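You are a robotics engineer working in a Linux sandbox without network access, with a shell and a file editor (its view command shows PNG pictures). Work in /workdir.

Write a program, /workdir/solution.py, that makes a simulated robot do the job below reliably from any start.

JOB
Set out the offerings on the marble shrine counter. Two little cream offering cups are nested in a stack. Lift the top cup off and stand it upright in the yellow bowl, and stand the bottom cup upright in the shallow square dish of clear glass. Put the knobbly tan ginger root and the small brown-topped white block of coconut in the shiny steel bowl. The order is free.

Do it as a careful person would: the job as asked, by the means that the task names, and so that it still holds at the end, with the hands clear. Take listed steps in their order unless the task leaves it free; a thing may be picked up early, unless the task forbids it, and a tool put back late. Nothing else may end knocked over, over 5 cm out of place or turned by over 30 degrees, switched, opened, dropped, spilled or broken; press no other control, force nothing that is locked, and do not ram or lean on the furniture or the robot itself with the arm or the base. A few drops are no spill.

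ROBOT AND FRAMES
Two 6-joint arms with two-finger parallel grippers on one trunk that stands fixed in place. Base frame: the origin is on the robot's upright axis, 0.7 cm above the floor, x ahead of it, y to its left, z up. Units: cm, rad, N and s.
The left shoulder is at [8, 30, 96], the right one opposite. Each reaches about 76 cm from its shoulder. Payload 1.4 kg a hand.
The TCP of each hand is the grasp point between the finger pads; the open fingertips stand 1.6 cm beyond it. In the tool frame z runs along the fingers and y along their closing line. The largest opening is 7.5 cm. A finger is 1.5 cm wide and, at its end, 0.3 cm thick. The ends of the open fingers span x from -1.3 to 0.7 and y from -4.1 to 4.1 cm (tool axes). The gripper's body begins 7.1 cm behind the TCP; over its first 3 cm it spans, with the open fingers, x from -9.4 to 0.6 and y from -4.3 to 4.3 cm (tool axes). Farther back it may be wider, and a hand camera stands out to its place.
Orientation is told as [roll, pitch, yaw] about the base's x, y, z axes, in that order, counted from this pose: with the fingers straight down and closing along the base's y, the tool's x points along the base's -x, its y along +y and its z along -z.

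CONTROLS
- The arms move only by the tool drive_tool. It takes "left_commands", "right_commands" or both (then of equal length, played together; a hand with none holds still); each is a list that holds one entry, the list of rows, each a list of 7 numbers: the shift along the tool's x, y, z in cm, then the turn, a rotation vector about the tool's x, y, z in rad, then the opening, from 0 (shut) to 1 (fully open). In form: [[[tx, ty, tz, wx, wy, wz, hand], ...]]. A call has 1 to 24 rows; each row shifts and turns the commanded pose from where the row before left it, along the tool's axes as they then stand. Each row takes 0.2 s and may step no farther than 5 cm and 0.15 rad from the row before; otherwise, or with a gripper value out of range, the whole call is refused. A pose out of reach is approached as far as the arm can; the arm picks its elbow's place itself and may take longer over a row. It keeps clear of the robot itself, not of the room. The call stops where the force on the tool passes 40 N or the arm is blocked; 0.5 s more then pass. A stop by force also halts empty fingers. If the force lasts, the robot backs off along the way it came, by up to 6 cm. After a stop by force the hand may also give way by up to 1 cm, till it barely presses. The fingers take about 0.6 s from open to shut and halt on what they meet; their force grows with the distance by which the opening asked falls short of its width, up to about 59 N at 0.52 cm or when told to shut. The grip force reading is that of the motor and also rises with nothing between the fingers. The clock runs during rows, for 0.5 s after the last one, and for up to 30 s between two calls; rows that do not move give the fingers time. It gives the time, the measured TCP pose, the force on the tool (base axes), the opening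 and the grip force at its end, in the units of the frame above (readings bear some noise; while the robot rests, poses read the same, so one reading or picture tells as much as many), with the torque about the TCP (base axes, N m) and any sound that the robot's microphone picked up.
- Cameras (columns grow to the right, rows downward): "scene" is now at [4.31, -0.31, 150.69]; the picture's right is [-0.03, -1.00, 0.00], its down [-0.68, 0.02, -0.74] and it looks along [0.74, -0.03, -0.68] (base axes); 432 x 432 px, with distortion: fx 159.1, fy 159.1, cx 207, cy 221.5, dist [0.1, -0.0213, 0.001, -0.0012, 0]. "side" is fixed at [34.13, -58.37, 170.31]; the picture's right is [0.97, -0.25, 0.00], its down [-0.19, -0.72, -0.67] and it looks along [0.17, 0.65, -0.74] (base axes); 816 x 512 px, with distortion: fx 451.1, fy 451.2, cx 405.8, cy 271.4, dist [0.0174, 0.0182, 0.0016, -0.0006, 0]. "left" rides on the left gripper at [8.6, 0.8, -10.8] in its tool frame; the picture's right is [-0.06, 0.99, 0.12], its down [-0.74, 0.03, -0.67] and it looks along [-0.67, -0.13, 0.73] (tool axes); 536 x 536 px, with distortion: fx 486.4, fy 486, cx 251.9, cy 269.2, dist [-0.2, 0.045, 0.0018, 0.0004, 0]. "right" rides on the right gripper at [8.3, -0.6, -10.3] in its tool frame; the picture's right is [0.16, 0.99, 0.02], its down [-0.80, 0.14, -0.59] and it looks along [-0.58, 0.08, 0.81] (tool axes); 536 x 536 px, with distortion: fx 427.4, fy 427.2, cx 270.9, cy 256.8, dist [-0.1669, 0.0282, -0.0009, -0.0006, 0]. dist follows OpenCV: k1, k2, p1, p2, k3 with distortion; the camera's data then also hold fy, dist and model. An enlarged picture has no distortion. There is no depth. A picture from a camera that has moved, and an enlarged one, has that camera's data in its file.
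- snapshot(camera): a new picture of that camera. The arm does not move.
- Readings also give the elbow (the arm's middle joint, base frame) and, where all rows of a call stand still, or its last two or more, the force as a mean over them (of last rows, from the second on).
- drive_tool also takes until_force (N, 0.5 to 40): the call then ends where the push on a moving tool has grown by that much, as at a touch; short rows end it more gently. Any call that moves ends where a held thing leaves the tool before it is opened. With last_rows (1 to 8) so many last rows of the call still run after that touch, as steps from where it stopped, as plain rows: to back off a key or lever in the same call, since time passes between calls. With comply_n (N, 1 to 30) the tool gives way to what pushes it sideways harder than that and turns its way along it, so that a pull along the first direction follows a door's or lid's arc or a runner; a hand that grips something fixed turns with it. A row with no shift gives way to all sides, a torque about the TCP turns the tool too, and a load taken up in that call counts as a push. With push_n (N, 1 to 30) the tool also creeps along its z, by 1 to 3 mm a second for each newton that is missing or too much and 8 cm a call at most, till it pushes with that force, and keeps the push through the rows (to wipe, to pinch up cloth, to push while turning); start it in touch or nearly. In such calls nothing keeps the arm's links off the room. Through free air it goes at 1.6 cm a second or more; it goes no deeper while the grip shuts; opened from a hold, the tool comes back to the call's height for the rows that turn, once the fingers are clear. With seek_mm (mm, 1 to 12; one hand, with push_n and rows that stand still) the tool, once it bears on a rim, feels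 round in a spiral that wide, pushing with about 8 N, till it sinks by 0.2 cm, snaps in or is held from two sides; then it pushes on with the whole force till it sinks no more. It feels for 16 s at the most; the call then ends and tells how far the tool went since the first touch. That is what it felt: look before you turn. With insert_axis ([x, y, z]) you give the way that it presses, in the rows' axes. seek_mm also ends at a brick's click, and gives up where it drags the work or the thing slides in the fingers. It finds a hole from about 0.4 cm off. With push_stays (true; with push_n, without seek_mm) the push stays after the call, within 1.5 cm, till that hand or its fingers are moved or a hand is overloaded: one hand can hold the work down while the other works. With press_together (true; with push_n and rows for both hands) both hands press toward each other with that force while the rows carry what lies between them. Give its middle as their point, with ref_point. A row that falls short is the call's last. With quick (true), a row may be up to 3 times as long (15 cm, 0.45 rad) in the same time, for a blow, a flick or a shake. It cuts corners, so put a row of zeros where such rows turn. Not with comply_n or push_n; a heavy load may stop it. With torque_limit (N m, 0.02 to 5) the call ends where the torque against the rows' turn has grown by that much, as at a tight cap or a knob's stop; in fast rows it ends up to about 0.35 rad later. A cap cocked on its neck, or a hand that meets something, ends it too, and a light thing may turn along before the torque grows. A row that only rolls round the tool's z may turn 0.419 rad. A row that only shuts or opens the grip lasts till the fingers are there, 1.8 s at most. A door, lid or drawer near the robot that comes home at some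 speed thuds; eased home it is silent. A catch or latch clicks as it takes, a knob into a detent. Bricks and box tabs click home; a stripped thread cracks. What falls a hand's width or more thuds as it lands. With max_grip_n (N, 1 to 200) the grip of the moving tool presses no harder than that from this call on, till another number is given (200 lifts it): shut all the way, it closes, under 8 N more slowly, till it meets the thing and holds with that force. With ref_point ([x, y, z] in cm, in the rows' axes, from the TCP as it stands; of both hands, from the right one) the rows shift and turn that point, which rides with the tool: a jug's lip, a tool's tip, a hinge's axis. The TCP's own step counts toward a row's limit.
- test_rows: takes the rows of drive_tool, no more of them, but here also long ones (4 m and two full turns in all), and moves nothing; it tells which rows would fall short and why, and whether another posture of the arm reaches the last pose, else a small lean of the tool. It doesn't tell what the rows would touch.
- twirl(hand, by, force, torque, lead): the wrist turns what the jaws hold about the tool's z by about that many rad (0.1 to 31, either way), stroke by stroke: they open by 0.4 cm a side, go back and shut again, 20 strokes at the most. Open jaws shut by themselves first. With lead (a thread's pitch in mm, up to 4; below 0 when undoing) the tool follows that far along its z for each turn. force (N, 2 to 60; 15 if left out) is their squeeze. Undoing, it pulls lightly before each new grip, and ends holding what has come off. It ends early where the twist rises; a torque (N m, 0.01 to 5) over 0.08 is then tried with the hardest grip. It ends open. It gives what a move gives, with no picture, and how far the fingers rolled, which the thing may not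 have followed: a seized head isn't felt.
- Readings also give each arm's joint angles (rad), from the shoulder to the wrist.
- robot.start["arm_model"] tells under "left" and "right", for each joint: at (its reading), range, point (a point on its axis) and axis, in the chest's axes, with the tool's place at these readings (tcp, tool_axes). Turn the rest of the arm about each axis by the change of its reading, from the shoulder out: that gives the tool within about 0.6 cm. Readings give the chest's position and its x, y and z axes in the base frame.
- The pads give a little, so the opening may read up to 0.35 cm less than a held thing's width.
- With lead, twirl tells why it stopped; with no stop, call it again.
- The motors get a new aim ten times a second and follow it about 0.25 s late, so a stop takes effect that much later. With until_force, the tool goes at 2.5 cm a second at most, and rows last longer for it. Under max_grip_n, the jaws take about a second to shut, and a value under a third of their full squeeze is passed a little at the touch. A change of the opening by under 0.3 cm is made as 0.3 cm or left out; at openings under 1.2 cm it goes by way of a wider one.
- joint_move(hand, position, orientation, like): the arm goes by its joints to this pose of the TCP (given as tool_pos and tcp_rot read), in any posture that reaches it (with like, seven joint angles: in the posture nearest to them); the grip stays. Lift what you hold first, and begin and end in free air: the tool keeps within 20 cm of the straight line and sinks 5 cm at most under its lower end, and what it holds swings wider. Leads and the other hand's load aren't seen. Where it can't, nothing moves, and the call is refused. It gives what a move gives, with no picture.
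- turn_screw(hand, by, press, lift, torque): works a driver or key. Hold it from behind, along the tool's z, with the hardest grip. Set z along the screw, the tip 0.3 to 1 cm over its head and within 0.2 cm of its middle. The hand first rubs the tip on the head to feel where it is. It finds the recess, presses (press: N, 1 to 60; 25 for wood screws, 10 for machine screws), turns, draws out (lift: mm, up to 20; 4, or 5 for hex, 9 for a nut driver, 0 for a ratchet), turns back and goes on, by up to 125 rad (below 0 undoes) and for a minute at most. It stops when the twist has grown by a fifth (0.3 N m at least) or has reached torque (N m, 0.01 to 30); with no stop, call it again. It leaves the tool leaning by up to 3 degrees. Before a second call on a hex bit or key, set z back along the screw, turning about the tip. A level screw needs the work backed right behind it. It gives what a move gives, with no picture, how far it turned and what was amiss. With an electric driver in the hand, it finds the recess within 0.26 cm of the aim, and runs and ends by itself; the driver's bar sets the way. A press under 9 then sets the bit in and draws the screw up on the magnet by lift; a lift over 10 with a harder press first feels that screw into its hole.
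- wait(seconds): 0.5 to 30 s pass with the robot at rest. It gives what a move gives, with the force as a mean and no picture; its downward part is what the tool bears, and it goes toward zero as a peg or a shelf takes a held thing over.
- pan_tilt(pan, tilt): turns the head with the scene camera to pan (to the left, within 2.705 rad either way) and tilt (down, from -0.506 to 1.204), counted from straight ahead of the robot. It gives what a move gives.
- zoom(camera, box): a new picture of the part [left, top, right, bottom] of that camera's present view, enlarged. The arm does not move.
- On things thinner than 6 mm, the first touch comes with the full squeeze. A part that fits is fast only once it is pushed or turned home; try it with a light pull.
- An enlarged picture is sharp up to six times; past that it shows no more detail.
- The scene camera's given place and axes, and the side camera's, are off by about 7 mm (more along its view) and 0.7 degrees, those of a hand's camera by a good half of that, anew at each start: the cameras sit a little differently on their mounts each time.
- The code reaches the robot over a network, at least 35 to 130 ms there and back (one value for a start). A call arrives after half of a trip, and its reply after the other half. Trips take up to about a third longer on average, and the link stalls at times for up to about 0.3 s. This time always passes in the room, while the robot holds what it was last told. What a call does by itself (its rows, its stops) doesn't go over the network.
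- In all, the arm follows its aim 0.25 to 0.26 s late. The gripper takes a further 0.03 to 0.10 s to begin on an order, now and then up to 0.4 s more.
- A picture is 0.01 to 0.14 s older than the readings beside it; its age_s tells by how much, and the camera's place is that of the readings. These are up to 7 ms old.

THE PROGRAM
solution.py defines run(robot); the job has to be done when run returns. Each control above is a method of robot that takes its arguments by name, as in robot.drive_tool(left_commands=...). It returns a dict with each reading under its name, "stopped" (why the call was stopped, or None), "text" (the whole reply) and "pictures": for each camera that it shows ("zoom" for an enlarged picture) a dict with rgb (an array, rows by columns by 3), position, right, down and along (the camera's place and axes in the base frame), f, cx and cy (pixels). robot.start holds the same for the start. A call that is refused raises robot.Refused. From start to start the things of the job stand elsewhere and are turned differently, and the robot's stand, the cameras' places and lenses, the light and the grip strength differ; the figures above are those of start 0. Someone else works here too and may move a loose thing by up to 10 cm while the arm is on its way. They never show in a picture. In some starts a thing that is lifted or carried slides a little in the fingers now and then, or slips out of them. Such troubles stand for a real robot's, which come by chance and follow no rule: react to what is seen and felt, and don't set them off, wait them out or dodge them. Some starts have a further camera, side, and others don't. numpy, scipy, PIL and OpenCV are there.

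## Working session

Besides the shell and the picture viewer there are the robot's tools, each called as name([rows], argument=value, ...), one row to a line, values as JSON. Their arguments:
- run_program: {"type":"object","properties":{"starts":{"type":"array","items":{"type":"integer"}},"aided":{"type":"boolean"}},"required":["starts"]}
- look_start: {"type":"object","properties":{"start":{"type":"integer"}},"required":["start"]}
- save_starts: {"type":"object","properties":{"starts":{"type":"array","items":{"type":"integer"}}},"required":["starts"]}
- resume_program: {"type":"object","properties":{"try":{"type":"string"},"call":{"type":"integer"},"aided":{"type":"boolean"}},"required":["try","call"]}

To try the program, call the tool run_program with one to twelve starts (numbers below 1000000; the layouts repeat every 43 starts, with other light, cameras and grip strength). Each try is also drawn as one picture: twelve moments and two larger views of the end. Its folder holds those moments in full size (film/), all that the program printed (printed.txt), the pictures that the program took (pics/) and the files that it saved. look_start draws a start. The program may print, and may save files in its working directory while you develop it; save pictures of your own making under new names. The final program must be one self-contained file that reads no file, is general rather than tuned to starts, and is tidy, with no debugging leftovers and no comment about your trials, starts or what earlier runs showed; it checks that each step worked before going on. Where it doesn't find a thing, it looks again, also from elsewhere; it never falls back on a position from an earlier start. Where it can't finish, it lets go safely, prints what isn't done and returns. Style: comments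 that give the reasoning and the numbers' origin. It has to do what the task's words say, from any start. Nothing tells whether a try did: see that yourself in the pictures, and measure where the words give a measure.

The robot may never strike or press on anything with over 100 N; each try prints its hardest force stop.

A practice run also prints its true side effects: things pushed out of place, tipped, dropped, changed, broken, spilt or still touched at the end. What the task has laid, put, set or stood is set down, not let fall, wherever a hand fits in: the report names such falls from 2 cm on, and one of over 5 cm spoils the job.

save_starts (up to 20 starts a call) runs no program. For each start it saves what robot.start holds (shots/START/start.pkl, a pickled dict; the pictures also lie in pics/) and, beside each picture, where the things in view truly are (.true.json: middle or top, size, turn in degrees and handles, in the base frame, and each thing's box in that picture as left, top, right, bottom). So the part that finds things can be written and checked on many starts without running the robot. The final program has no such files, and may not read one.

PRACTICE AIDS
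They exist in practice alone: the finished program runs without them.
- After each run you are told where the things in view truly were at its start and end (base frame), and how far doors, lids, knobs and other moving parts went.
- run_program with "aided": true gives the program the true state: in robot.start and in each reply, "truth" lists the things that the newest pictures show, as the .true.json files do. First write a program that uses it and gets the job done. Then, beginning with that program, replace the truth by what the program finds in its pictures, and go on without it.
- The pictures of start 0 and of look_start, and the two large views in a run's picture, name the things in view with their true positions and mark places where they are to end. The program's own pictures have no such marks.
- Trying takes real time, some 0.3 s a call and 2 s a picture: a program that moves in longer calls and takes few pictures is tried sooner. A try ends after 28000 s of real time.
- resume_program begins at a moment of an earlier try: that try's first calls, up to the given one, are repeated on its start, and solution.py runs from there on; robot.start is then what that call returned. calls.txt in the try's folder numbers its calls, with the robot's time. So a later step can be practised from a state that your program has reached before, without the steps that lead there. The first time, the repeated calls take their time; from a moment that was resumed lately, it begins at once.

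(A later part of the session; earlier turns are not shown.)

```bash
cd /workdir/dev && cat build.sh && wc -l parts/*.py && cat parts/40_arm.py
```

```text
#!/bin/sh
cd /workdir/dev
if [ "$1" = final ]; then cat parts/*.py > ../solution.py; else cat parts/*.py debug.py $1 > ../solution.py; fi
python3 -m py_compile ../solution.py && wc -l ../solution.py; rm -rf ../__pycache__
   98 parts/00_head.py
  118 parts/10_picture.py
  280 parts/20_shapes.py
  268 parts/30_survey.py
  314 parts/40_arm.py
  218 parts/50_plan.py
  459 parts/60_job.py
 1755 total
# ---------------------------------------------------------------------- arms

SIDES = {"left": 1.0, "right": -1.0}
# Link lengths (cm) and the forearm's crank (rad), as robot.start["arm_model"] gives them.
UPPER_ARM, FOREARM, CRANK, WRIST, TOOL_AHEAD, TOOL_ASIDE = 26.4, 25.22, 0.2402, 7.4, 16.66, 4.4
# Ranges of swivel, shoulder, elbow and the wrist's pitch, yaw and roll, a little inside those in which
# the robot follows a command. The elbow keeps a bend, for a nearly straight arm can't be steered lengthwise.
LOWEST = np.array([-2.4, -1.05, CRANK + 0.22, -1.44, -1.44, -1.95])
HIGHEST = np.array([2.4, 2.0, 2.92, 1.44, 1.44, 1.95])
# How far each joint's command has to lead it before friction lets it move (rad, on the low side).
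FRICTION = np.array([0.002, 0.006, 0.004, 0.002, 0.002, 0.002])
FULL_OPENING = 7.5
CUP_WIDTH = 4.7  # across its rim
SQUEEZE = 30  # N, half of what the gripper can: firm, and harmless to china, root and dried nut
CORNER = np.array([0.6, 0.0, 1.6])  # of the fingertips: their lowest point when the hand tilts forward
# A finger's two outer edges as its camera sees them: x, distance from the pad's face, z (tool axes).
FINGER_EDGES = ([(0.6, 0, 1.6), (-0.73, 0, 1.6), (-3.93, 0, -3.0)],
                [(0.6, 0.24, 1.6), (0.6, 0.52, 0), (0.6, 0.74, -1.2), (0.6, 2.16, -4.5)])


def orientation(yaw, tilt):
    """Tool axes with a level closing line, the fingers tilted from straight down toward `yaw`."""
    yaw, tilt = np.broadcast_arrays(yaw, tilt)
    z = np.sin(tilt)[..., None] * heading(yaw) - np.cos(tilt)[..., None] * UP
    y = heading(yaw + np.pi / 2)
    return np.stack([np.cross(y, z), y, z], -1)


def both_fingers(points, width):
    """Points of one finger, with y counted from its pad, on each of the two at this opening."""
    points = np.array(points, float) + (0, width / 2, 0)
    return points, points * (1, -1, 1)


def opening_to_release(load, width):
    """A centimetre wider than the load; a cup that is held by its waist must get its rim through too."""
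    return max(width, CUP_WIDTH if load.kind == "cup" else 0) + 1.0


def finger_mask(picture, width):
    """What the fingers cover in a picture that is given in the tool's frame."""
    back, side = FINGER_EDGES
    blade, root = [*back, *side[:3]], [*back[1:], *side[2:], (0.6, 3, -6), (-9, 0, -6)]
    return np.any([hull_mask(picture, part) for points in (blade, root) for part in both_fingers(points, width)], 0)


class Arm:
    """One arm. Its poses and joint angles are the true ones, in the chart's frame, not those read."""

    def __init__(self, robot, hand):
        self.robot, self.hand = robot, hand
        self.base = np.array([6.0, 30 * SIDES[hand], 96.0])  # on the swivel's axis
        self.reply = robot.start
        self.gaze = bearing(np.array(robot.start["pictures"]["scene"]["along"]))  # the head faces the counter
        # The true tool differs from its reading as by errors of the wrist's joints and a shift.
        self.shift, self.wrist_error, self.located = np.zeros(3), np.zeros(6), False
        self.command = self.reading()
        self.aim = self.joints(*self.command)
        self.sense, self.trim = np.zeros(6), np.zeros(6)
        self.opening = FULL_OPENING
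        self.held, self.held_width = None, 0.0  # a thing in the tool's frame, and the opening it gives
        self.lens = (np.array(robot.start["pictures"][hand]["position"]) - self.command[0]) @ self.command[1]
        self.mount_errors = []

    def reading(self):
        """The tool's place and axes as the robot tells them."""
        axes = Rotation.from_euler("xyz", self.reply[self.hand + "_tcp_rot"]).as_matrix() * (-1, 1, -1)
        return np.array(self.reply[self.hand + "_tool_pos"], float), axes

    def measured(self):
        """The joint angles that the arm has got to."""
        position, axes = self.reading()
        return self.joints(position + self.shift, axes) + self.wrist_error

    def pose(self):
        return self.pose_at(self.measured())

    def correct(self, position, axes):
        """Take this as the tool's present pose."""
        joints = self.measured()
        turns = least_squares(lambda x: turn_vector(axes.T @ self.links(joints + np.r_[0, 0, 0, x])[1]), np.zeros(3))
        change = np.r_[0, 0, 0, turns.x]
        self.wrist_error, self.aim = self.wrist_error + change, self.aim + change
        self.shift = self.shift + position - self.pose()[0]
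        self.located = True

    def width(self):
        return self.reply[self.hand + "_width"]

    def links(self, joints):
        """Places of shoulder, elbow, the forearm's crank, wrist and TCP, and the tool's axes, as they would be read."""
        swivel, shoulder, elbow, pitch, yaw, roll = np.moveaxis(joints, -1, 0)[..., None]
        out, across = heading(swivel[..., 0]), heading(swivel[..., 0] + np.pi / 2)

        def along(angle):
            return np.sin(angle) * out + np.cos(angle) * UP

        droop = shoulder + elbow + pitch
        z = np.cos(yaw) * along(droop) + np.sin(yaw) * across
        under = along(droop + np.pi / 2)
        x = np.cos(roll) * under + np.sin(roll) * np.cross(z, under)
        steps = [self.base + 2 * out, UPPER_ARM * along(shoulder),
                 FOREARM * np.sin(CRANK) * along(shoulder + elbow - np.pi / 2),
                 FOREARM * np.cos(CRANK) * along(shoulder + elbow),
                 WRIST * along(droop) + TOOL_AHEAD * z + TOOL_ASIDE * x]
        return np.cumsum(steps, 0), np.stack([x, np.cross(z, x), z], -1)

    def pose_at(self, joints):
        places, axes = self.links(joints)
        return places[-1] + self.shift, axes

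    def joints(self, position, axes):
        """Joint angles for true poses; out of reach, the elbow comes out straight."""
        x, z = axes[..., 0], axes[..., 2]
        wrist = position - self.shift - TOOL_AHEAD * z - TOOL_ASIDE * x - self.base
        swivel = bearing(wrist)
        out, across = heading(swivel), heading(swivel + np.pi / 2)
        droop = np.arctan2((z * out).sum(-1), z[..., 2]) % (2 * np.pi)
        ahead = length(wrist * LEVEL) - 2 - WRIST * np.sin(droop)
        high = wrist[..., 2] - WRIST * np.cos(droop)
        cosine = (ahead ** 2 + high ** 2 - UPPER_ARM ** 2 - FOREARM ** 2) / (2 * UPPER_ARM * FOREARM)
        bend = np.arccos(cosine.clip(-1, 1))
        shoulder = np.arctan2(ahead, high) - np.arctan2(FOREARM * np.sin(bend), UPPER_ARM + FOREARM * np.cos(bend))
        under = np.cos(droop)[..., None] * out - np.sin(droop)[..., None] * UP
        roll = np.arctan2((x * np.cross(z, under)).sum(-1), (x * under).sum(-1))
        return np.stack([swivel, shoulder, bend + CRANK, droop - shoulder - bend - CRANK,
                         np.arcsin((z * across).sum(-1).clip(-1, 1)), roll], -1)

    def reaches(self, position, axes):
        joints = self.joints(position, axes)
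        return ((joints > LOWEST) & (joints < HIGHEST)).all(-1)

    def nearest(self, position, axes):
        """Joints for a pose; if need be with the fingers tilted up, which reaches farther, or drawn back."""
        tilts, backs = combinations(np.arange(0, 41) * DEGREE, np.arange(0, 8.0, 0.5))
        way = bearing(position - self.base)
        positions = position - backs[:, None] * heading(way)
        turned = turn(tilts[:, None] * heading(way - np.pi / 2)) @ axes
        best = np.argmin(tilts + 0.15 * backs + 9 * ~self.reaches(positions, turned))
        return self.joints(positions[best], turned[best]).clip(LOWEST, HIGHEST)

    def folded(self):
        """Joints with the hand before the chest, clear of the counter and below the head's view of it."""
        side = SIDES[self.hand]
        joints = self.joints(np.array([16, 9 * side, 103]) + self.shift, orientation(-65 * DEGREE * side, 60 * DEGREE))
        # The elbow points outward; it swings back if the counter lies to that side, which it would hide.
        joints[0] += 0.5 * side * max(side * self.gaze - 10 * DEGREE, 0)
        return joints + self.wrist_error

    def balls(self, joints, width):
        """Centres and radii of balls that stand for the hand and the arm at these joint angles.

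        The sizes are those of the gripper's description, filled in from pictures of the hand.
        """
        share, z = combinations((0, 0.4, 1), (1.6, 1.0, 0.3, -0.5, -1.4, -2.4, -3.4, -4.4, -5.4))
        x = 0.6 - share * (1.33 + 0.7 * (1.6 - z))
        thickness = np.interp(-z, (-1.6, 0, 1.2, 5.4), (0.24, 0.52, 0.74, 2.55))
        fingers = np.vstack(both_fingers(np.column_stack([x, thickness, z]), width))
        housing = np.column_stack(combinations((-0.4, -8.4), (-3.6, -1.2, 1.2, 3.6), (-6.3, -7.9)))
        camera = self.lens + (0.7, 0, -1.0)  # a 2 cm cube behind its lens, on a stalk
        stalk = np.linspace((0.5, 0, -12), camera, 5)[:-1]
        motor = np.linspace((-4.4, 0, -10), (-4.4, 0, -19), 3)
        groups = [(fingers, 0.0), (housing, 1.2), (camera[None], 1.45), (stalk, 0.9), (motor, 3.6)]
        (shoulder, elbow, crank, wrist, tcp), axes = self.links(joints)
        hand = np.vstack([points for points, _ in groups]) @ np.swapaxes(axes, -1, -2)
        arm = np.stack([*np.linspace(shoulder, elbow, 5)[1:], crank, *np.linspace(elbow, wrist, 5)[1:]], -2)
        radii = np.concatenate([np.full(len(points), radius) for points, radius in groups] + [np.full(9, 4.0)])
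        return np.concatenate([hand + tcp[..., None, :], arm], -2) + self.shift, radii

    def mask(self, picture):
        """What the arm and its load cover in a picture from the head, with a margin for their doubt."""
        centres, radii = self.balls(self.aim, self.width())
        corners = unit(np.column_stack(combinations(*[(-1.0, 0, 1)] * 3)))
        shells = centres[:, None] + (radii[:, None, None] + (0.6 if self.located else 1.2)) * corners
        # Each finger, the housing, the camera, the motor with the wrist, the upper arm and the forearm.
        parts = [shells[:27], shells[27:54], shells[54:70], shells[70:75], shells[[75, 76, 77, -1]],
                 shells[78:82], shells[81:]]
        mask = np.any([hull_mask(picture, part.reshape(-1, 3)) for part in parts], 0)
        return mask | self.load().mask(picture) if self.held else mask

    def load(self):
        return self.held.moved(*self.pose())

    def drive(self, steps):
        """Send one row for each of these joint aims, each led by the friction and the trim."""
        for start in range(0, len(steps), 24):
            rows, (position, before) = [], self.command
            for joints, sense in steps[start:start + 24]:
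                led = joints - self.wrist_error + sense * FRICTION + self.trim
                places, axes = self.links(led.clip(LOWEST - 0.06, HIGHEST + 0.06))
                rows.append(np.r_[(places[-1] - position) @ before, turn_vector(before.T @ axes),
                                  self.opening / FULL_OPENING].tolist())
                position, before = places[-1], axes
            self.reply = self.robot.drive_tool(**{self.hand + "_commands": [rows]}, max_grip_n=SQUEEZE)
            self.command, self.aim, self.sense = (position, before), joints, sense
            stopped = self.reply["stopped"] or "out of reach" in self.reply["text"]
            if stopped:  # the robot then takes the measured pose as the commanded one
                self.command, self.aim, self.trim = self.reading(), self.measured(), np.zeros(6)
            self.feel_load()
            if stopped:
                raise Setback(f"the {self.hand} arm was stopped")

    def feel_load(self):
        """Fingers that have closed by more than the pads can give have lost their load."""
        if self.held and self.width() < self.held_width - 1.0:
            self.held, self.opening = None, self.width()
            raise Setback(f"the load slipped out of the {self.hand} hand")

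    def sense_toward(self, change):
        return np.where(np.abs(change) > 0.002, np.sign(change), self.sense)

    def follow(self, waypoints, pace=3.0):
        """Go through these joint angles in straight lines, at `pace` cm a row."""
        steps = []
        for start, end in zip([self.aim, *waypoints], waypoints):
            positions, axes = self.pose_at(np.linspace(start, end, 9))
            travel = length(np.diff(positions, axis=0)).max()
            turning = length(turn_vector(axes[1:] @ axes[:-1].transpose(0, 2, 1))).max()
            count = int(np.ceil(8 * max(travel, 35 * turning) / pace))  # a row's limits are 5 cm and 0.15 rad
            self.sense = self.sense_toward(end - start)
            steps += [(joints, self.sense) for joints in np.linspace(start, end, count + 1)[1:]]
        self.drive(steps)

    def settle(self, joints, tolerance=0.12, rounds=6):
        """Go slowly to these joint angles. The soft joints sag, so the command is trimmed till they are there."""
        self.follow([joints], pace=1.0)
        for _ in range(rounds):
            if np.abs(self.pose_at(joints)[0] - self.pose()[0]).max() < tolerance:
                break
            error = (joints - self.measured()).clip(-0.03, 0.03)
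            self.trim = (self.trim + 0.9 * error).clip(-0.04, 0.04)
            if abs(self.trim[1]) == 0.04:  # more than sag and friction ask of the shoulder: the hand is blocked
                self.trim = np.zeros(6)
                return self.drive([(joints, self.sense)])
            self.drive([(joints, self.sense_toward(error))])

    def grip(self, opening):
        self.opening = float(np.clip(opening, 0, FULL_OPENING))
        self.drive([(self.aim, self.sense)] * 2)

    def take(self, thing, width):
        """Shut the fingers on a thing of about this width; False, with the fingers loose, if it isn't there."""
        self.grip(0)
        if abs(self.width() - width) > 1.2:  # more than its size and a knob can make it differ
            self.grip(self.width() + 1.3)  # no wider, for they may have slid over a cup's rim and be inside it
            return False
        held = thing.seen_from(*self.pose())
        self.held, self.held_width = held.moved(held.middle * (0, -1, 0)), self.width()  # the pads centre it
        return True

    def touch_down(self, position, axes, beyond):
        """Lower the load to this pose and up to `beyond` cm farther, till the hand stops following."""
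        aims, heights = [self.aim], [self.pose()[0][2]]
        for rise in np.arange(0.6, -beyond - 0.01, -0.3):
            self.follow([self.nearest(position + rise * UP, axes)])
            aims.append(self.aim)
            heights.append(self.pose()[0][2])
            # The arm yields about 0.25 cm a newton, so two steps in touch press with some 2 N.
            if rise < 0.1 and heights[-3] - heights[-1] < 0.25:
                return self.drive([(aims[-3], self.sense)])

    def release(self):
        """Let go by degrees, for pads that spring open can flick a light thing over."""
        width, opening = self.width(), opening_to_release(self.held, self.width())
        self.held = None
        # The gripper takes no step under 0.3 cm.
        for step in (width - 0.2, width + 0.12, *np.arange(width + 0.45, opening - 0.5, 0.5), opening):
            self.grip(step)

    def pause(self, seconds):
        self.reply = self.robot.wait(seconds=seconds)
        self.feel_load()

    def photo(self):
        """A picture from the hand, in the tool's frame; the fingertips in it set the camera's place right."""
        position, axes = self.reading()
        picture = Picture.of(self.robot.snapshot(camera=self.hand)["pictures"][self.hand])
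        picture = picture.moved(-position @ axes, axes.T)
        if not self.held and len(self.mount_errors) < 5:
            lines = [pair for edge in FINGER_EDGES for line in both_fingers(edge, self.width())
                     for pair in zip(line, line[1:])]
            points = np.vstack([np.linspace(a, b, 12)[1:-1] for a, b in lines])
            tangents = np.repeat([b - a for a, b in lines], 10, 0)
            edges, error = Edges(picture, ~picture.valid), np.zeros(3)
            for soft, spread in ((8, 0.45), (2.5, 0.15), (0.8, 0.06)):
                error, score = climb(lambda errors: edges.support(points - errors[:, None], tangents,
                                                                  np.ones(len(points)), soft),
                                     error, [spread] * 3, 9, 300)
            if score > 0.6:
                self.mount_errors.append(error)
        if self.mount_errors:
            picture.position += np.median(self.mount_errors, 0)
            self.lens = picture.position
        return picture

    def look(self, chart):
        """Take a picture and find from it the load's pose and the hand's. Gives the picture's edges."""
        picture = self.photo()
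        hidden = finger_mask(picture, self.width())
        if self.held:
            self.follow_load(Edges(picture.moved(*self.pose()), hidden))
            hidden |= grow(self.held.mask(picture), 4)
        found = chart.locate(picture, hidden, *self.pose(), 0.45 if self.located else 1.0)
        if found:
            self.correct(*found)
        return Edges(picture.moved(*self.pose()), hidden)

    def follow_load(self, edges):
        """See how far the load has slid in the fingers; its weight takes it downward."""
        slid = edges.fit(self.load(), shift=(0.1, 0.1, 0.3), soft=7)
        if slid.score > 0.47:  # about half of its outline agrees
            self.held = slid.seen_from(*self.pose())
```

```bash
cd /workdir/dev && cat parts/60_job.py
```

```text
# ------------------------------------------------------------------- the job

TRIES = 12  # moves for each thing: a cup that slips and topples takes up to four, and may do so again
HALT = 7.0  # the cost of setting a thing down on the way: that of a cup that is let go 1.4 cm too high


class Scene:
    """What stands where on the counter, as the head camera last saw it."""

    def __init__(self, robot, arms):
        self.robot, self.arms = robot, arms
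        self.wide = Picture.of(robot.snapshot(camera="scene")["pictures"]["scene"])
        # One picture gives no distances: the top is first taken to be as high as the shoulders,
        # and then moved along the sight lines till the two bowls come out at their size.
        z, eye = arms[0].base[2], self.wide.position[2]
        yaw = counter_heading(self.wide, bearing(self.wide.axes[:, 2]), z)
        self.counter = find_counter([self.wide], yaw, z, 3, arms)
        pictures = self.enlargements()
        survey = Survey(pictures, self.counter, arms)
        bowls = [survey.find(kind, self.counter.middle) for kind in BOWLS]
        scale = np.mean([max(found, key=lambda bowl: bowl.score).scale for found in bowls if found] or [1.0])
        self.counter = find_counter(pictures, yaw, eye - (eye - z) / scale, 8, arms)
        # While the cups are nested, "top cup" stands for the stack and there is no "bottom cup".
        self.things = {kind: Thing(kind, self.counter.middle) for kind in (*VESSELS, *FOODS)}
        self.things["top cup"] = Thing("stack", self.counter.middle)
        self.missing = set(self.things)  # those whose place isn't known, or that are in a hand
        self.ornaments, self.chart, self.first = [], None, None
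        self.review(pictures)

    def enlargements(self, middles=np.linspace(-SPAN, SPAN, 6), reach=SURROUND + 1):
        """Enlarged pictures of the stretches of the counter that lie within `reach` cm of these middles."""
        counter, pictures = self.counter, []
        for along in middles:
            corners = [counter.leftward * (along + aside) + counter.inward * depth + counter.z * UP
                       for aside in (-reach, reach) for depth in (counter.front - 6, counter.back + 8)]
            uv = self.wide.project(np.array(corners)).clip(0, self.wide.rgb.shape[1::-1])
            if np.ptp(uv, axis=0).min() > 12:
                box = np.r_[uv.min(0), uv.max(0)].astype(int).tolist()
                pictures.append(Picture.of(self.robot.zoom(camera="scene", box=box)["pictures"]["zoom"]))
        return pictures

    def known(self, *but):
        return [thing for name, thing in self.things.items() if name not in (*but, *self.missing)]

    def vessel_round(self, thing):
        """The name of the vessel that a thing is in, or None."""
        for name in VESSELS.keys() - self.missing:
            vessel = self.things[name]
            if vessel.shape.radii(vessel.inward(thing.middle)) < vessel.shape.top[-2, 0] - 1:
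                return name
        return None

    def is_home(self, name):
        if name not in self.things or name not in HOMES or name in self.missing:
            return False
        return self.vessel_round(self.things[name]) == HOMES[name] and (name in FOODS or self.things[name].upright)

    def review(self, pictures=None, handled=None):
        """Look over the whole counter, with the arms out of the way, and find everything anew.

        A thing that was `handled` but not delivered may now rest in another way, so it is searched for afresh.
        """
        survey = Survey(pictures or self.enlargements(), self.counter, self.arms, self.first)
        self.first = self.first or survey
        # The best known go first, so that a lost cup isn't taken for its twin.
        order = sorted(self.things, key=lambda name: 0.5 if name == handled else name in self.missing)
        self.missing |= {handled} - {None}
        if "top cup" in self.missing and "bottom cup" in self.things:
            self.check_nesting(survey)
        for name in order:
            if name in self.things:
                self.seek(survey, name)
        self.ornaments = survey.ornaments(self.known())
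        self.chart = survey.chart(self.known())

    def glance(self, place, sought=None, but=None):
        """Look past the arm at what stands about a place, for someone may have moved it. Is `sought` seen?"""
        survey = Survey(self.enlargements([place @ self.counter.leftward], 24), self.counter, self.arms, self.first)
        seen = {}
        for name, thing in self.things.items():
            watched = name not in (but, *self.missing) and not self.is_home(name) and survey.edges.shows(thing)
            # The arm's shadow weakens an outline, so here three quarters of the usual score will do.
            if name == sought or watched and survey.refit(thing).score < 0.75:
                seen[name] = self.seek(survey, name)
                if name in self.missing:
                    raise Setback(f"the {VESSELS.get(name, name)} is no longer where it was")
        return seen.get(sought)

    def check_nesting(self, survey):
        """A top cup that is lost may have dropped back into the other."""
        cup = self.things["bottom cup"]
        stack = survey.refit(Thing("stack", cup.place, cup.axes, cup.scale))
        if stack.score > max(1, survey.refit(cup).score):
            del self.things["bottom cup"]
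            self.things["top cup"] = stack
            self.missing -= {"top cup", "bottom cup"}

    def candidates(self, survey, name):
        """Lists of matches for a thing: first those at its last place, then those anywhere."""
        last = self.things[name]
        if name not in self.missing:
            vessel = name in HOMES and self.vessel_round(last)
            yield survey.find_in(last.kind, self.things[vessel]) if vessel else [survey.refit(last)]
        found = survey.find(last.kind, last.middle, self.known(name) + self.ornaments)
        if last.kind in RESTS:
            taken = {self.vessel_round(other) for other in self.known(name) if other.kind == last.kind}
            for vessel in VESSELS.keys() - taken - self.missing:
                found += survey.find_in(last.kind, self.things[vessel])
        # If both cups are lost, a match goes to the one that was last seen nearer to it.
        rivals = [self.things[other] for other in self.missing - {name} if self.things[other].kind == last.kind]
        yield [thing for thing in found
               if all(length(thing.middle - last.middle) < length(thing.middle - rival.middle) for rival in rivals)]

    def seek(self, survey, name):
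        """Find a thing anew, and tell whether it is seen. If not, it is missing, unless its place is hidden.

        A score of 1 is enough for a match, and one of 1.1 to look no farther.
        """
        last, found = self.things[name], []

        def merit(thing):  # a match as and where the thing was counts for more than a stray one
            expected = thing.upright == last.upright and length(thing.middle - last.middle) < 2
            return thing.score + 0.25 * (expected and name not in self.missing) - 0.1 * (not thing.upright)

        for matches in self.candidates(survey, name):
            found += matches
            if any(thing.score > 1.1 for thing in found):
                break
        best = max(found, key=merit, default=None)
        # A bowl's wall may hide what is behind it, and a food that was let go in it; a cup in it must show.
        excused = (name not in self.missing and not (last.kind == "cup" and self.vessel_round(last))
                   and not survey.edges.shows(last, self.known(name)))
        if best and (best.score > 1.1 if excused else merit(best) > 1):
            self.things[name] = best
            self.missing.discard(name)
            return True
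        if not excused:
            self.missing.add(name)
        return False

    def spots_in_home(self, name, arm):
        """Places for a thing on its vessel's floor, and what each costs."""
        home = self.things[HOMES[name]]
        way = bearing(home.place - arm.base)
        if name in FOODS:  # to one side, so that both lie on the floor; in a far bowl, on the near slope
            short, aside = combinations((-1.2, 0, 1.2, 2.2, 3.0, 3.6, 4.2), (-1.6, 0, 1.6))
            costs = 0.05 * short ** 2 + 1.2 * ((aside == 0) & (short < 2))
        else:
            room = home.shape.top[1, 0] * home.scale - SHAPES["cup"].wall[0, 0]
            short, aside = combinations(np.array([-0.5, -0.25, 0, 0.25, 0.5, 0.75, 0.95]) * room, [0.0])
            costs = 3 * (short / room) ** 2
        spots = (home.at_height(home.shape.floor) - short[:, None] * heading(way)
                 + aside[:, None] * heading(way + np.pi / 2))
        return spots, costs

    def free_spots(self, arms, near):
        """Bare places on the counter, in the head's view, that these arms reach well, and what each costs."""
        counter, obstacles = self.counter, self.known() + self.ornaments
        # They stay about the things of the job, for a white ornament farther off may have gone unnoticed.
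        ends = [thing.place @ counter.leftward for thing in self.things.values()]
        along, depth = combinations(np.arange(min(ends) - 15, max(ends) + 15, 2.5),
                                    np.arange(counter.front + 6, counter.back - 6, 2.5))
        spots = along[:, None] * counter.leftward + depth[:, None] * counter.inward + counter.z * UP
        sight_lines = spots + np.linspace(0, 10, 4)[:, None, None] * unit(self.wide.position - spots)
        gaps = np.min([thing.distance(sight_lines) for thing in obstacles], (0, 1))
        costs = 0.01 * length(spots - near) + np.maximum(5.5 - gaps, 0) ** 2
        for arm in arms:
            axes = orientation(bearing(spots - arm.base), 42 * DEGREE)
            costs += Planner(arm, counter, obstacles).strain(spots + 2.2 * UP, axes, FULL_OPENING).clip(0, 30)
            costs += (np.maximum(length(spots - arm.base) - 50, 0) / 6) ** 2
        best = np.argsort(costs)[:4]
        return spots[best], costs[best]


class Job:
    """The steps of the work. One arm moves at a time, while the other is folded."""

    def __init__(self, robot):
        self.arms = [Arm(robot, hand) for hand in SIDES]
        self.troubles = Setback, robot.Refused
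        for arm in self.arms:
            # The hands start below the top and near its edge: they come straight up, then fold.
            position, axes = arm.pose()
            raised = np.array([min(position[0], 37.5), position[1], max(position[2], 100.5)])
            arm.follow([arm.joints(raised, axes), arm.folded()])
        self.scene = Scene(robot, self.arms)

    def planner(self, arm, *but):
        return Planner(arm, self.scene.counter, self.scene.known(*but) + self.scene.ornaments)

    def confirm(self, arm, name, doubt=0.35):
        """Look from the hand: is the thing within about `doubt` cm of its place? If so, that is refined.

        Gives None where the counter's edge or another thing hides it, so that the hand can't tell.
        """
        edges, thing = arm.look(self.scene.chart), self.scene.things[name]
        eye = edges.picture.position
        if eye[2] < self.scene.counter.z:
            return None
        nearer = [other for other in self.scene.known(name, "glass")
                  if length(other.middle - eye) - other.shape.radius < length(thing.middle - eye)]
        yaw = 0.08 if thing.kind in FOODS or not thing.upright else 0.02 * thing.shape.square
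        seen = Edges(edges.picture, edges.hidden | covered(edges.picture, nearer)).fit(
            thing, shift=(doubt, doubt, 0.1), twist=(0, 0, yaw), soft=6)
        # Veins alone match under a third of an outline; of a part of one, they may match half.
        if not Edges(edges.picture, ~edges.picture.valid).shows(thing, nearer) and seen.score < 0.55:
            return None
        if seen.score < 0.33:
            return False
        too_high = (seen.place - thing.place) * UP  # it stands on the counter, so this is the hand's error
        arm.shift = arm.shift - too_high
        self.scene.things[name] = seen.moved(-too_high)
        return True

    def sight(self, arm, name, doubt):
        """A thing's place as the hand's camera refines it; the step ends if the thing has gone."""
        if self.confirm(arm, name, doubt) is False:
            raise Setback(f"the {name} is no longer where it was")
        return self.scene.things[name]

    def pick(self, arm, name, grasp, spots):
        """Take a thing up, with a grasp that suits the spots where it is to go."""
        scene = self.scene
        arm.opening = FULL_OPENING
        self.planner(arm).go_to_see(grasp.position + 7 * UP, grasp.axes, 7)
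        offset = grasp.position - scene.things[name].place
        thing = self.sight(arm, name, 0.35)
        scene.glance(grasp.position, but=name)
        grasp = self.planner(arm, name).transfer(thing, *spots)[1] or grasp._replace(position=thing.place + offset)
        arm.opening = grasp.opening
        along_pads = UP - grasp.axes[2, 1] * grasp.axes[:, 1]
        self.planner(arm).go(arm.nearest(grasp.position + 3.2 * along_pads, grasp.axes))
        thing = self.pinch(arm, name, grasp, grasp.position - thing.place)
        position, axes = arm.pose()
        scene.things[name] = lifted(thing)
        scene.missing.add(name)
        if thing.kind == "stack":
            scene.things["bottom cup"] = Thing("cup", thing.place, thing.axes, thing.scale)
            self.part_cups(arm)
        arm.follow([arm.nearest(position + rise * UP, axes) for rise in (2, 4.2)], pace=1.0)  # over a cup's rim
        arm.look(scene.chart)

    def pinch(self, arm, name, grasp, offset):
        """Come down to `offset` from the thing's place, by sight, and shut the fingers. Gives the thing."""
        thing = self.sight(arm, name, 0.25)
        for _ in range(5):
            if arm.held:
                arm.release()
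            for _ in range(4):
                arm.settle(arm.nearest(thing.place + offset, grasp.axes))
                # From down here the camera sees the flat foods edge-on, which tells little but their height.
                thing = self.sight(arm, name, 0.05 if name in FOODS else 0.15)
                if length(thing.place + offset - arm.pose()[0]) < (0.25 if thing.kind == "stack" else 0.35):
                    break
            if not arm.take(lifted(thing), grasp.width):
                raise Setback(f"the fingers missed the {name}")
            if thing.kind != "stack" or self.holds_top_cup(arm, thing):
                break
        return thing

    def holds_top_cup(self, arm, stack):
        """Are the shut fingertips seen well below the top rim, yet not past the other, 1.2 cm below it?

        The arm may tremble by half a centimetre while the fingers move. The tips' last millimetre is rounded off.
        """
        position, axes = arm.pose()
        picture = arm.photo().moved(position, axes)
        seen = Edges(picture, ~picture.valid).fit(stack, (0.25, 0.25, 0.3), (0.03, 0.03, 0), soft=5)
        return 0.7 < (seen.at_height(4.8) - position - axes @ CORNER)[2] < 1.3

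    def part_cups(self, arm):
        """Nested cups cling, and jam anew if they tilt. So the top one rises in three small stages, till its
        foot is at the other's rim, and waits at each till the other is seen to stand on the counter."""
        (position, axes), lower = arm.pose(), self.scene.things["bottom cup"]
        rises, waits = [0.8, 1.6, 2.5], 0
        while rises:
            arm.settle(arm.nearest(position + rises[0] * UP, axes), 0.2, 4)
            arm.pause(2.5)
            picture = arm.photo().moved(*arm.pose())
            edges = Edges(picture, ~picture.valid)
            seen = max((edges.fit(lower.moved(height * UP), (0.25, 0.25, 0.1), (0.04, 0.04, 0), soft=4)
                        for height in np.arange(0, rises[0] + 0.1, 0.4)), key=lambda cup: cup.score)
            # A clinging cup has risen with the hand; the fit's error is 2 mm and grows as the camera rises.
            if seen.middle[2] < lower.middle[2] + 0.22 + 0.13 * rises[0]:
                rises.pop(0)
            elif (waits := waits + 1) > 15:
                arm.settle(arm.nearest(position, axes), 0.2, 2)
                arm.release()
                raise Setback("the cups don't come apart")

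    def landing(self, arm, spots):
        landing = self.planner(arm).landing(arm.held, arm.width(), *spots)
        if landing.position is None:
            raise Setback(f"the {arm.hand} hand can't set its load down there")
        return landing

    def bring_home(self, arm, name):
        """Carry the load over its vessel, checking from before it and from above that it is still there."""
        scene, home = self.scene, HOMES[name]
        last_seen = np.full(3, np.inf)
        for rise in (1, 3, 5, 7):  # from higher up, the load hides less of the vessel
            landing, vessel = self.landing(arm, scene.spots_in_home(name, arm)), scene.things[home]
            self.planner(arm).go_to_see(landing.above + rise * UP, landing.axes, 11)
            seen = self.confirm(arm, home) or scene.glance(vessel.place, home)
            if not seen or length(scene.things[home].place - vessel.place) > 1.5:
                continue
            # From above, little of the vessel may be in view; then a second look from here decides.
            unmoved, last_seen = length(scene.things[home].place - last_seen) < 1, scene.things[home].place
            self.planner(arm).go(arm.nearest(landing.above, landing.axes))
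            if self.confirm(arm, home, 0.25) or unmoved:
                return self.set_down(arm, name, self.landing(arm, scene.spots_in_home(name, arm)))
        raise Setback(f"the {VESSELS[home]} is no longer where it was")

    def put_on_counter(self, arm, name, spots):
        landing = self.landing(arm, spots)
        self.planner(arm).go(arm.nearest(landing.above + UP, landing.axes))
        arm.look(self.scene.chart)
        self.set_down(arm, name, self.landing(arm, spots))

    def set_down(self, arm, name, landing):
        """Lower the load, let go and rise.

        A cup is lowered till it is felt to stand. The bowls are light and tip if their wall is pressed, so
        a food, or a cup whose stand the hand can't reach, is taken to its place by sight alone.
        """
        arm.settle(arm.nearest(landing.position + 1.2 * UP, landing.axes), 0.2, 2)
        if name in FOODS or landing.fall > 0.5:
            arm.settle(arm.nearest(landing.position + 0.1 * UP, landing.axes), 0.2, 2)
        else:
            arm.touch_down(landing.position, landing.axes, 0.3 if landing.fall else 1.5)
        self.scene.things[name] = arm.load().levelled(landing.spot[2])
        self.scene.missing.discard(name)
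        arm.release()
        way_up = np.linspace(arm.pose()[0], landing.above, 3)[1:]
        arm.follow([arm.nearest(place, landing.axes) for place in way_up], pace=1.2)

    def plan(self, name):
        """The grasp and the arm for a thing, and the spots on the counter if it is to halt there first."""
        scene, thing = self.scene, self.scene.things[name]
        first, last = (min(self.arms, key=lambda arm: length(end.place - arm.base))
                       for end in (thing, scene.things[HOMES[name]]))

        def option(arm, start, halt=None, surcharge=0.0):
            cost, grasp = self.planner(arm, name).transfer(start, *(halt or scene.spots_in_home(name, arm)))
            return cost + surcharge, grasp, arm, halt

        if name in FOODS or thing.upright:
            options = [option(arm, thing) for arm in self.arms]
            if min(cost for cost, *_ in options) > HALT:
                # The arm that is nearer to the thing may pass it to the one that is nearer to its vessel.
                halt, load = scene.free_spots({first, last}, thing.place), lifted(thing)
                onward = option(last, load.moved(halt[0][0] - load.underside))[0]
                options.append(option(first, thing, halt, min(onward, 99) + HALT))
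        else:  # near its shoulder and the counter's edge, a hand can tilt most either way to stand a cup up
            options = [option(arm, thing, scene.free_spots([arm], arm.base), HALT * (arm is not last))
                       for arm in self.arms]
        _, grasp, arm, halt = min(options, key=lambda plan: plan[0])
        if not grasp:
            raise Setback(f"there is no way to take the {name}")
        return grasp, arm, halt

    def move(self, name):
        """Take a thing home, or a step toward it, and see from the head how that went."""
        grasp, arm, halt = self.plan(name)
        scene, delivered = self.scene, False
        try:
            self.pick(arm, name, grasp, halt or scene.spots_in_home(name, arm))
            if halt:
                self.put_on_counter(arm, name, halt)
            else:
                self.bring_home(arm, name)
                delivered = True
        except self.troubles as trouble:
            print(f"Moving the {name}: {trouble}.")
            if name in scene.missing:  # the search for it begins under the hand
                scene.things[name] = scene.things[name].moved(arm.pose()[0] - scene.things[name].middle)
            self.back_off(arm, name)
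        self.fold(arm)
        scene.review(handled=None if delivered else name)

    def back_off(self, arm, name):
        """Leave a step that failed: set the load down on bare marble, and rise over all that is loose."""
        for _ in range(2):
            if arm.held:
                with contextlib.suppress(*self.troubles):
                    self.put_on_counter(arm, name, self.scene.free_spots([arm], arm.pose()[0]))
        with contextlib.suppress(*self.troubles):
            if arm.held:
                arm.release()
            position, axes = arm.pose()
            rise = max(self.scene.counter.z + 11 - position[2], 0)
            arm.follow([arm.nearest(position + share * rise * UP, axes) for share in (0.3, 0.6, 1)], 1.5)

    def fold(self, arm):
        """Bring an arm out of the head's view and the other arm's way."""
        for _ in range(3):
            with contextlib.suppress(*self.troubles):
                self.planner(arm).go(arm.folded())
                break
            self.back_off(arm, None)
        arm.trim = np.zeros(6)

    def search(self, names):
        """Look again for things that aren't seen: from the head, then all round from each hand."""
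        scene = self.scene
        scene.review()
        for arm in self.arms:
            for aside in (-50, 0, 50):  # a hand's camera spans 60 degrees
                if names & scene.missing:
                    survey = self.hand_survey(arm, scene.counter.yaw + SIDES[arm.hand] * aside * DEGREE)
                    for name in names & scene.missing:
                        scene.seek(survey, name)
            self.fold(arm)
        if lost := sorted(VESSELS.get(name, name) for name in names & scene.missing):
            raise Setback(f"no camera shows the {' or the '.join(lost)}")

    def hand_survey(self, arm, yaw):
        """The counter as a hand sees it toward this heading, from a height that clears all but the pagodas."""
        counter = self.scene.counter
        post = arm.base * LEVEL + 33 * counter.inward + (counter.z + 18) * UP
        arm.opening = FULL_OPENING
        self.planner(arm).go(arm.nearest(post, orientation(yaw, 30 * DEGREE)))
        edges = arm.look(self.scene.chart)
        grazing = slant(unit(edges.picture.rays(edges.picture.pixels()))) > 62 * DEGREE
        edges.picture.valid = ~grow(edges.hidden | grazing, 6)
        return Survey([edges.picture], counter, [other for other in self.arms if other is not arm])

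    def work(self):
        """Move whatever isn't seen at home, the least tried first, so that one thing can make room for another."""
        scene, tries = self.scene, dict.fromkeys(HOMES, 0)
        while True:
            undone = [name for name in HOMES if not scene.is_home(name)]
            ready = [name for name in undone if name in scene.things and tries[name] < TRIES]
            if not ready:
                break
            name = min(ready, key=tries.get)
            try:
                if lost := {name, HOMES[name]} & scene.missing:
                    self.search(lost)
                else:
                    self.move(name)
                tries[name] += 1
            except self.troubles as trouble:
                print(f"Moving the {name}: {trouble}.")
                tries[name] += TRIES // 3  # nothing was moved, so a fourth such try would tell nothing new
                for arm in self.arms:
                    self.fold(arm)
                scene.review()
        for name in undone:
            print(f"Not done: the {name} isn't seen in the {VESSELS[HOMES[name]]}.")


def run(robot):
    try:
        job = Job(robot)
    except (Setback, robot.Refused) as trouble:
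        print(f"Nothing is done, for the counter couldn't be looked over: {trouble}.")
    else:
        job.work()
```

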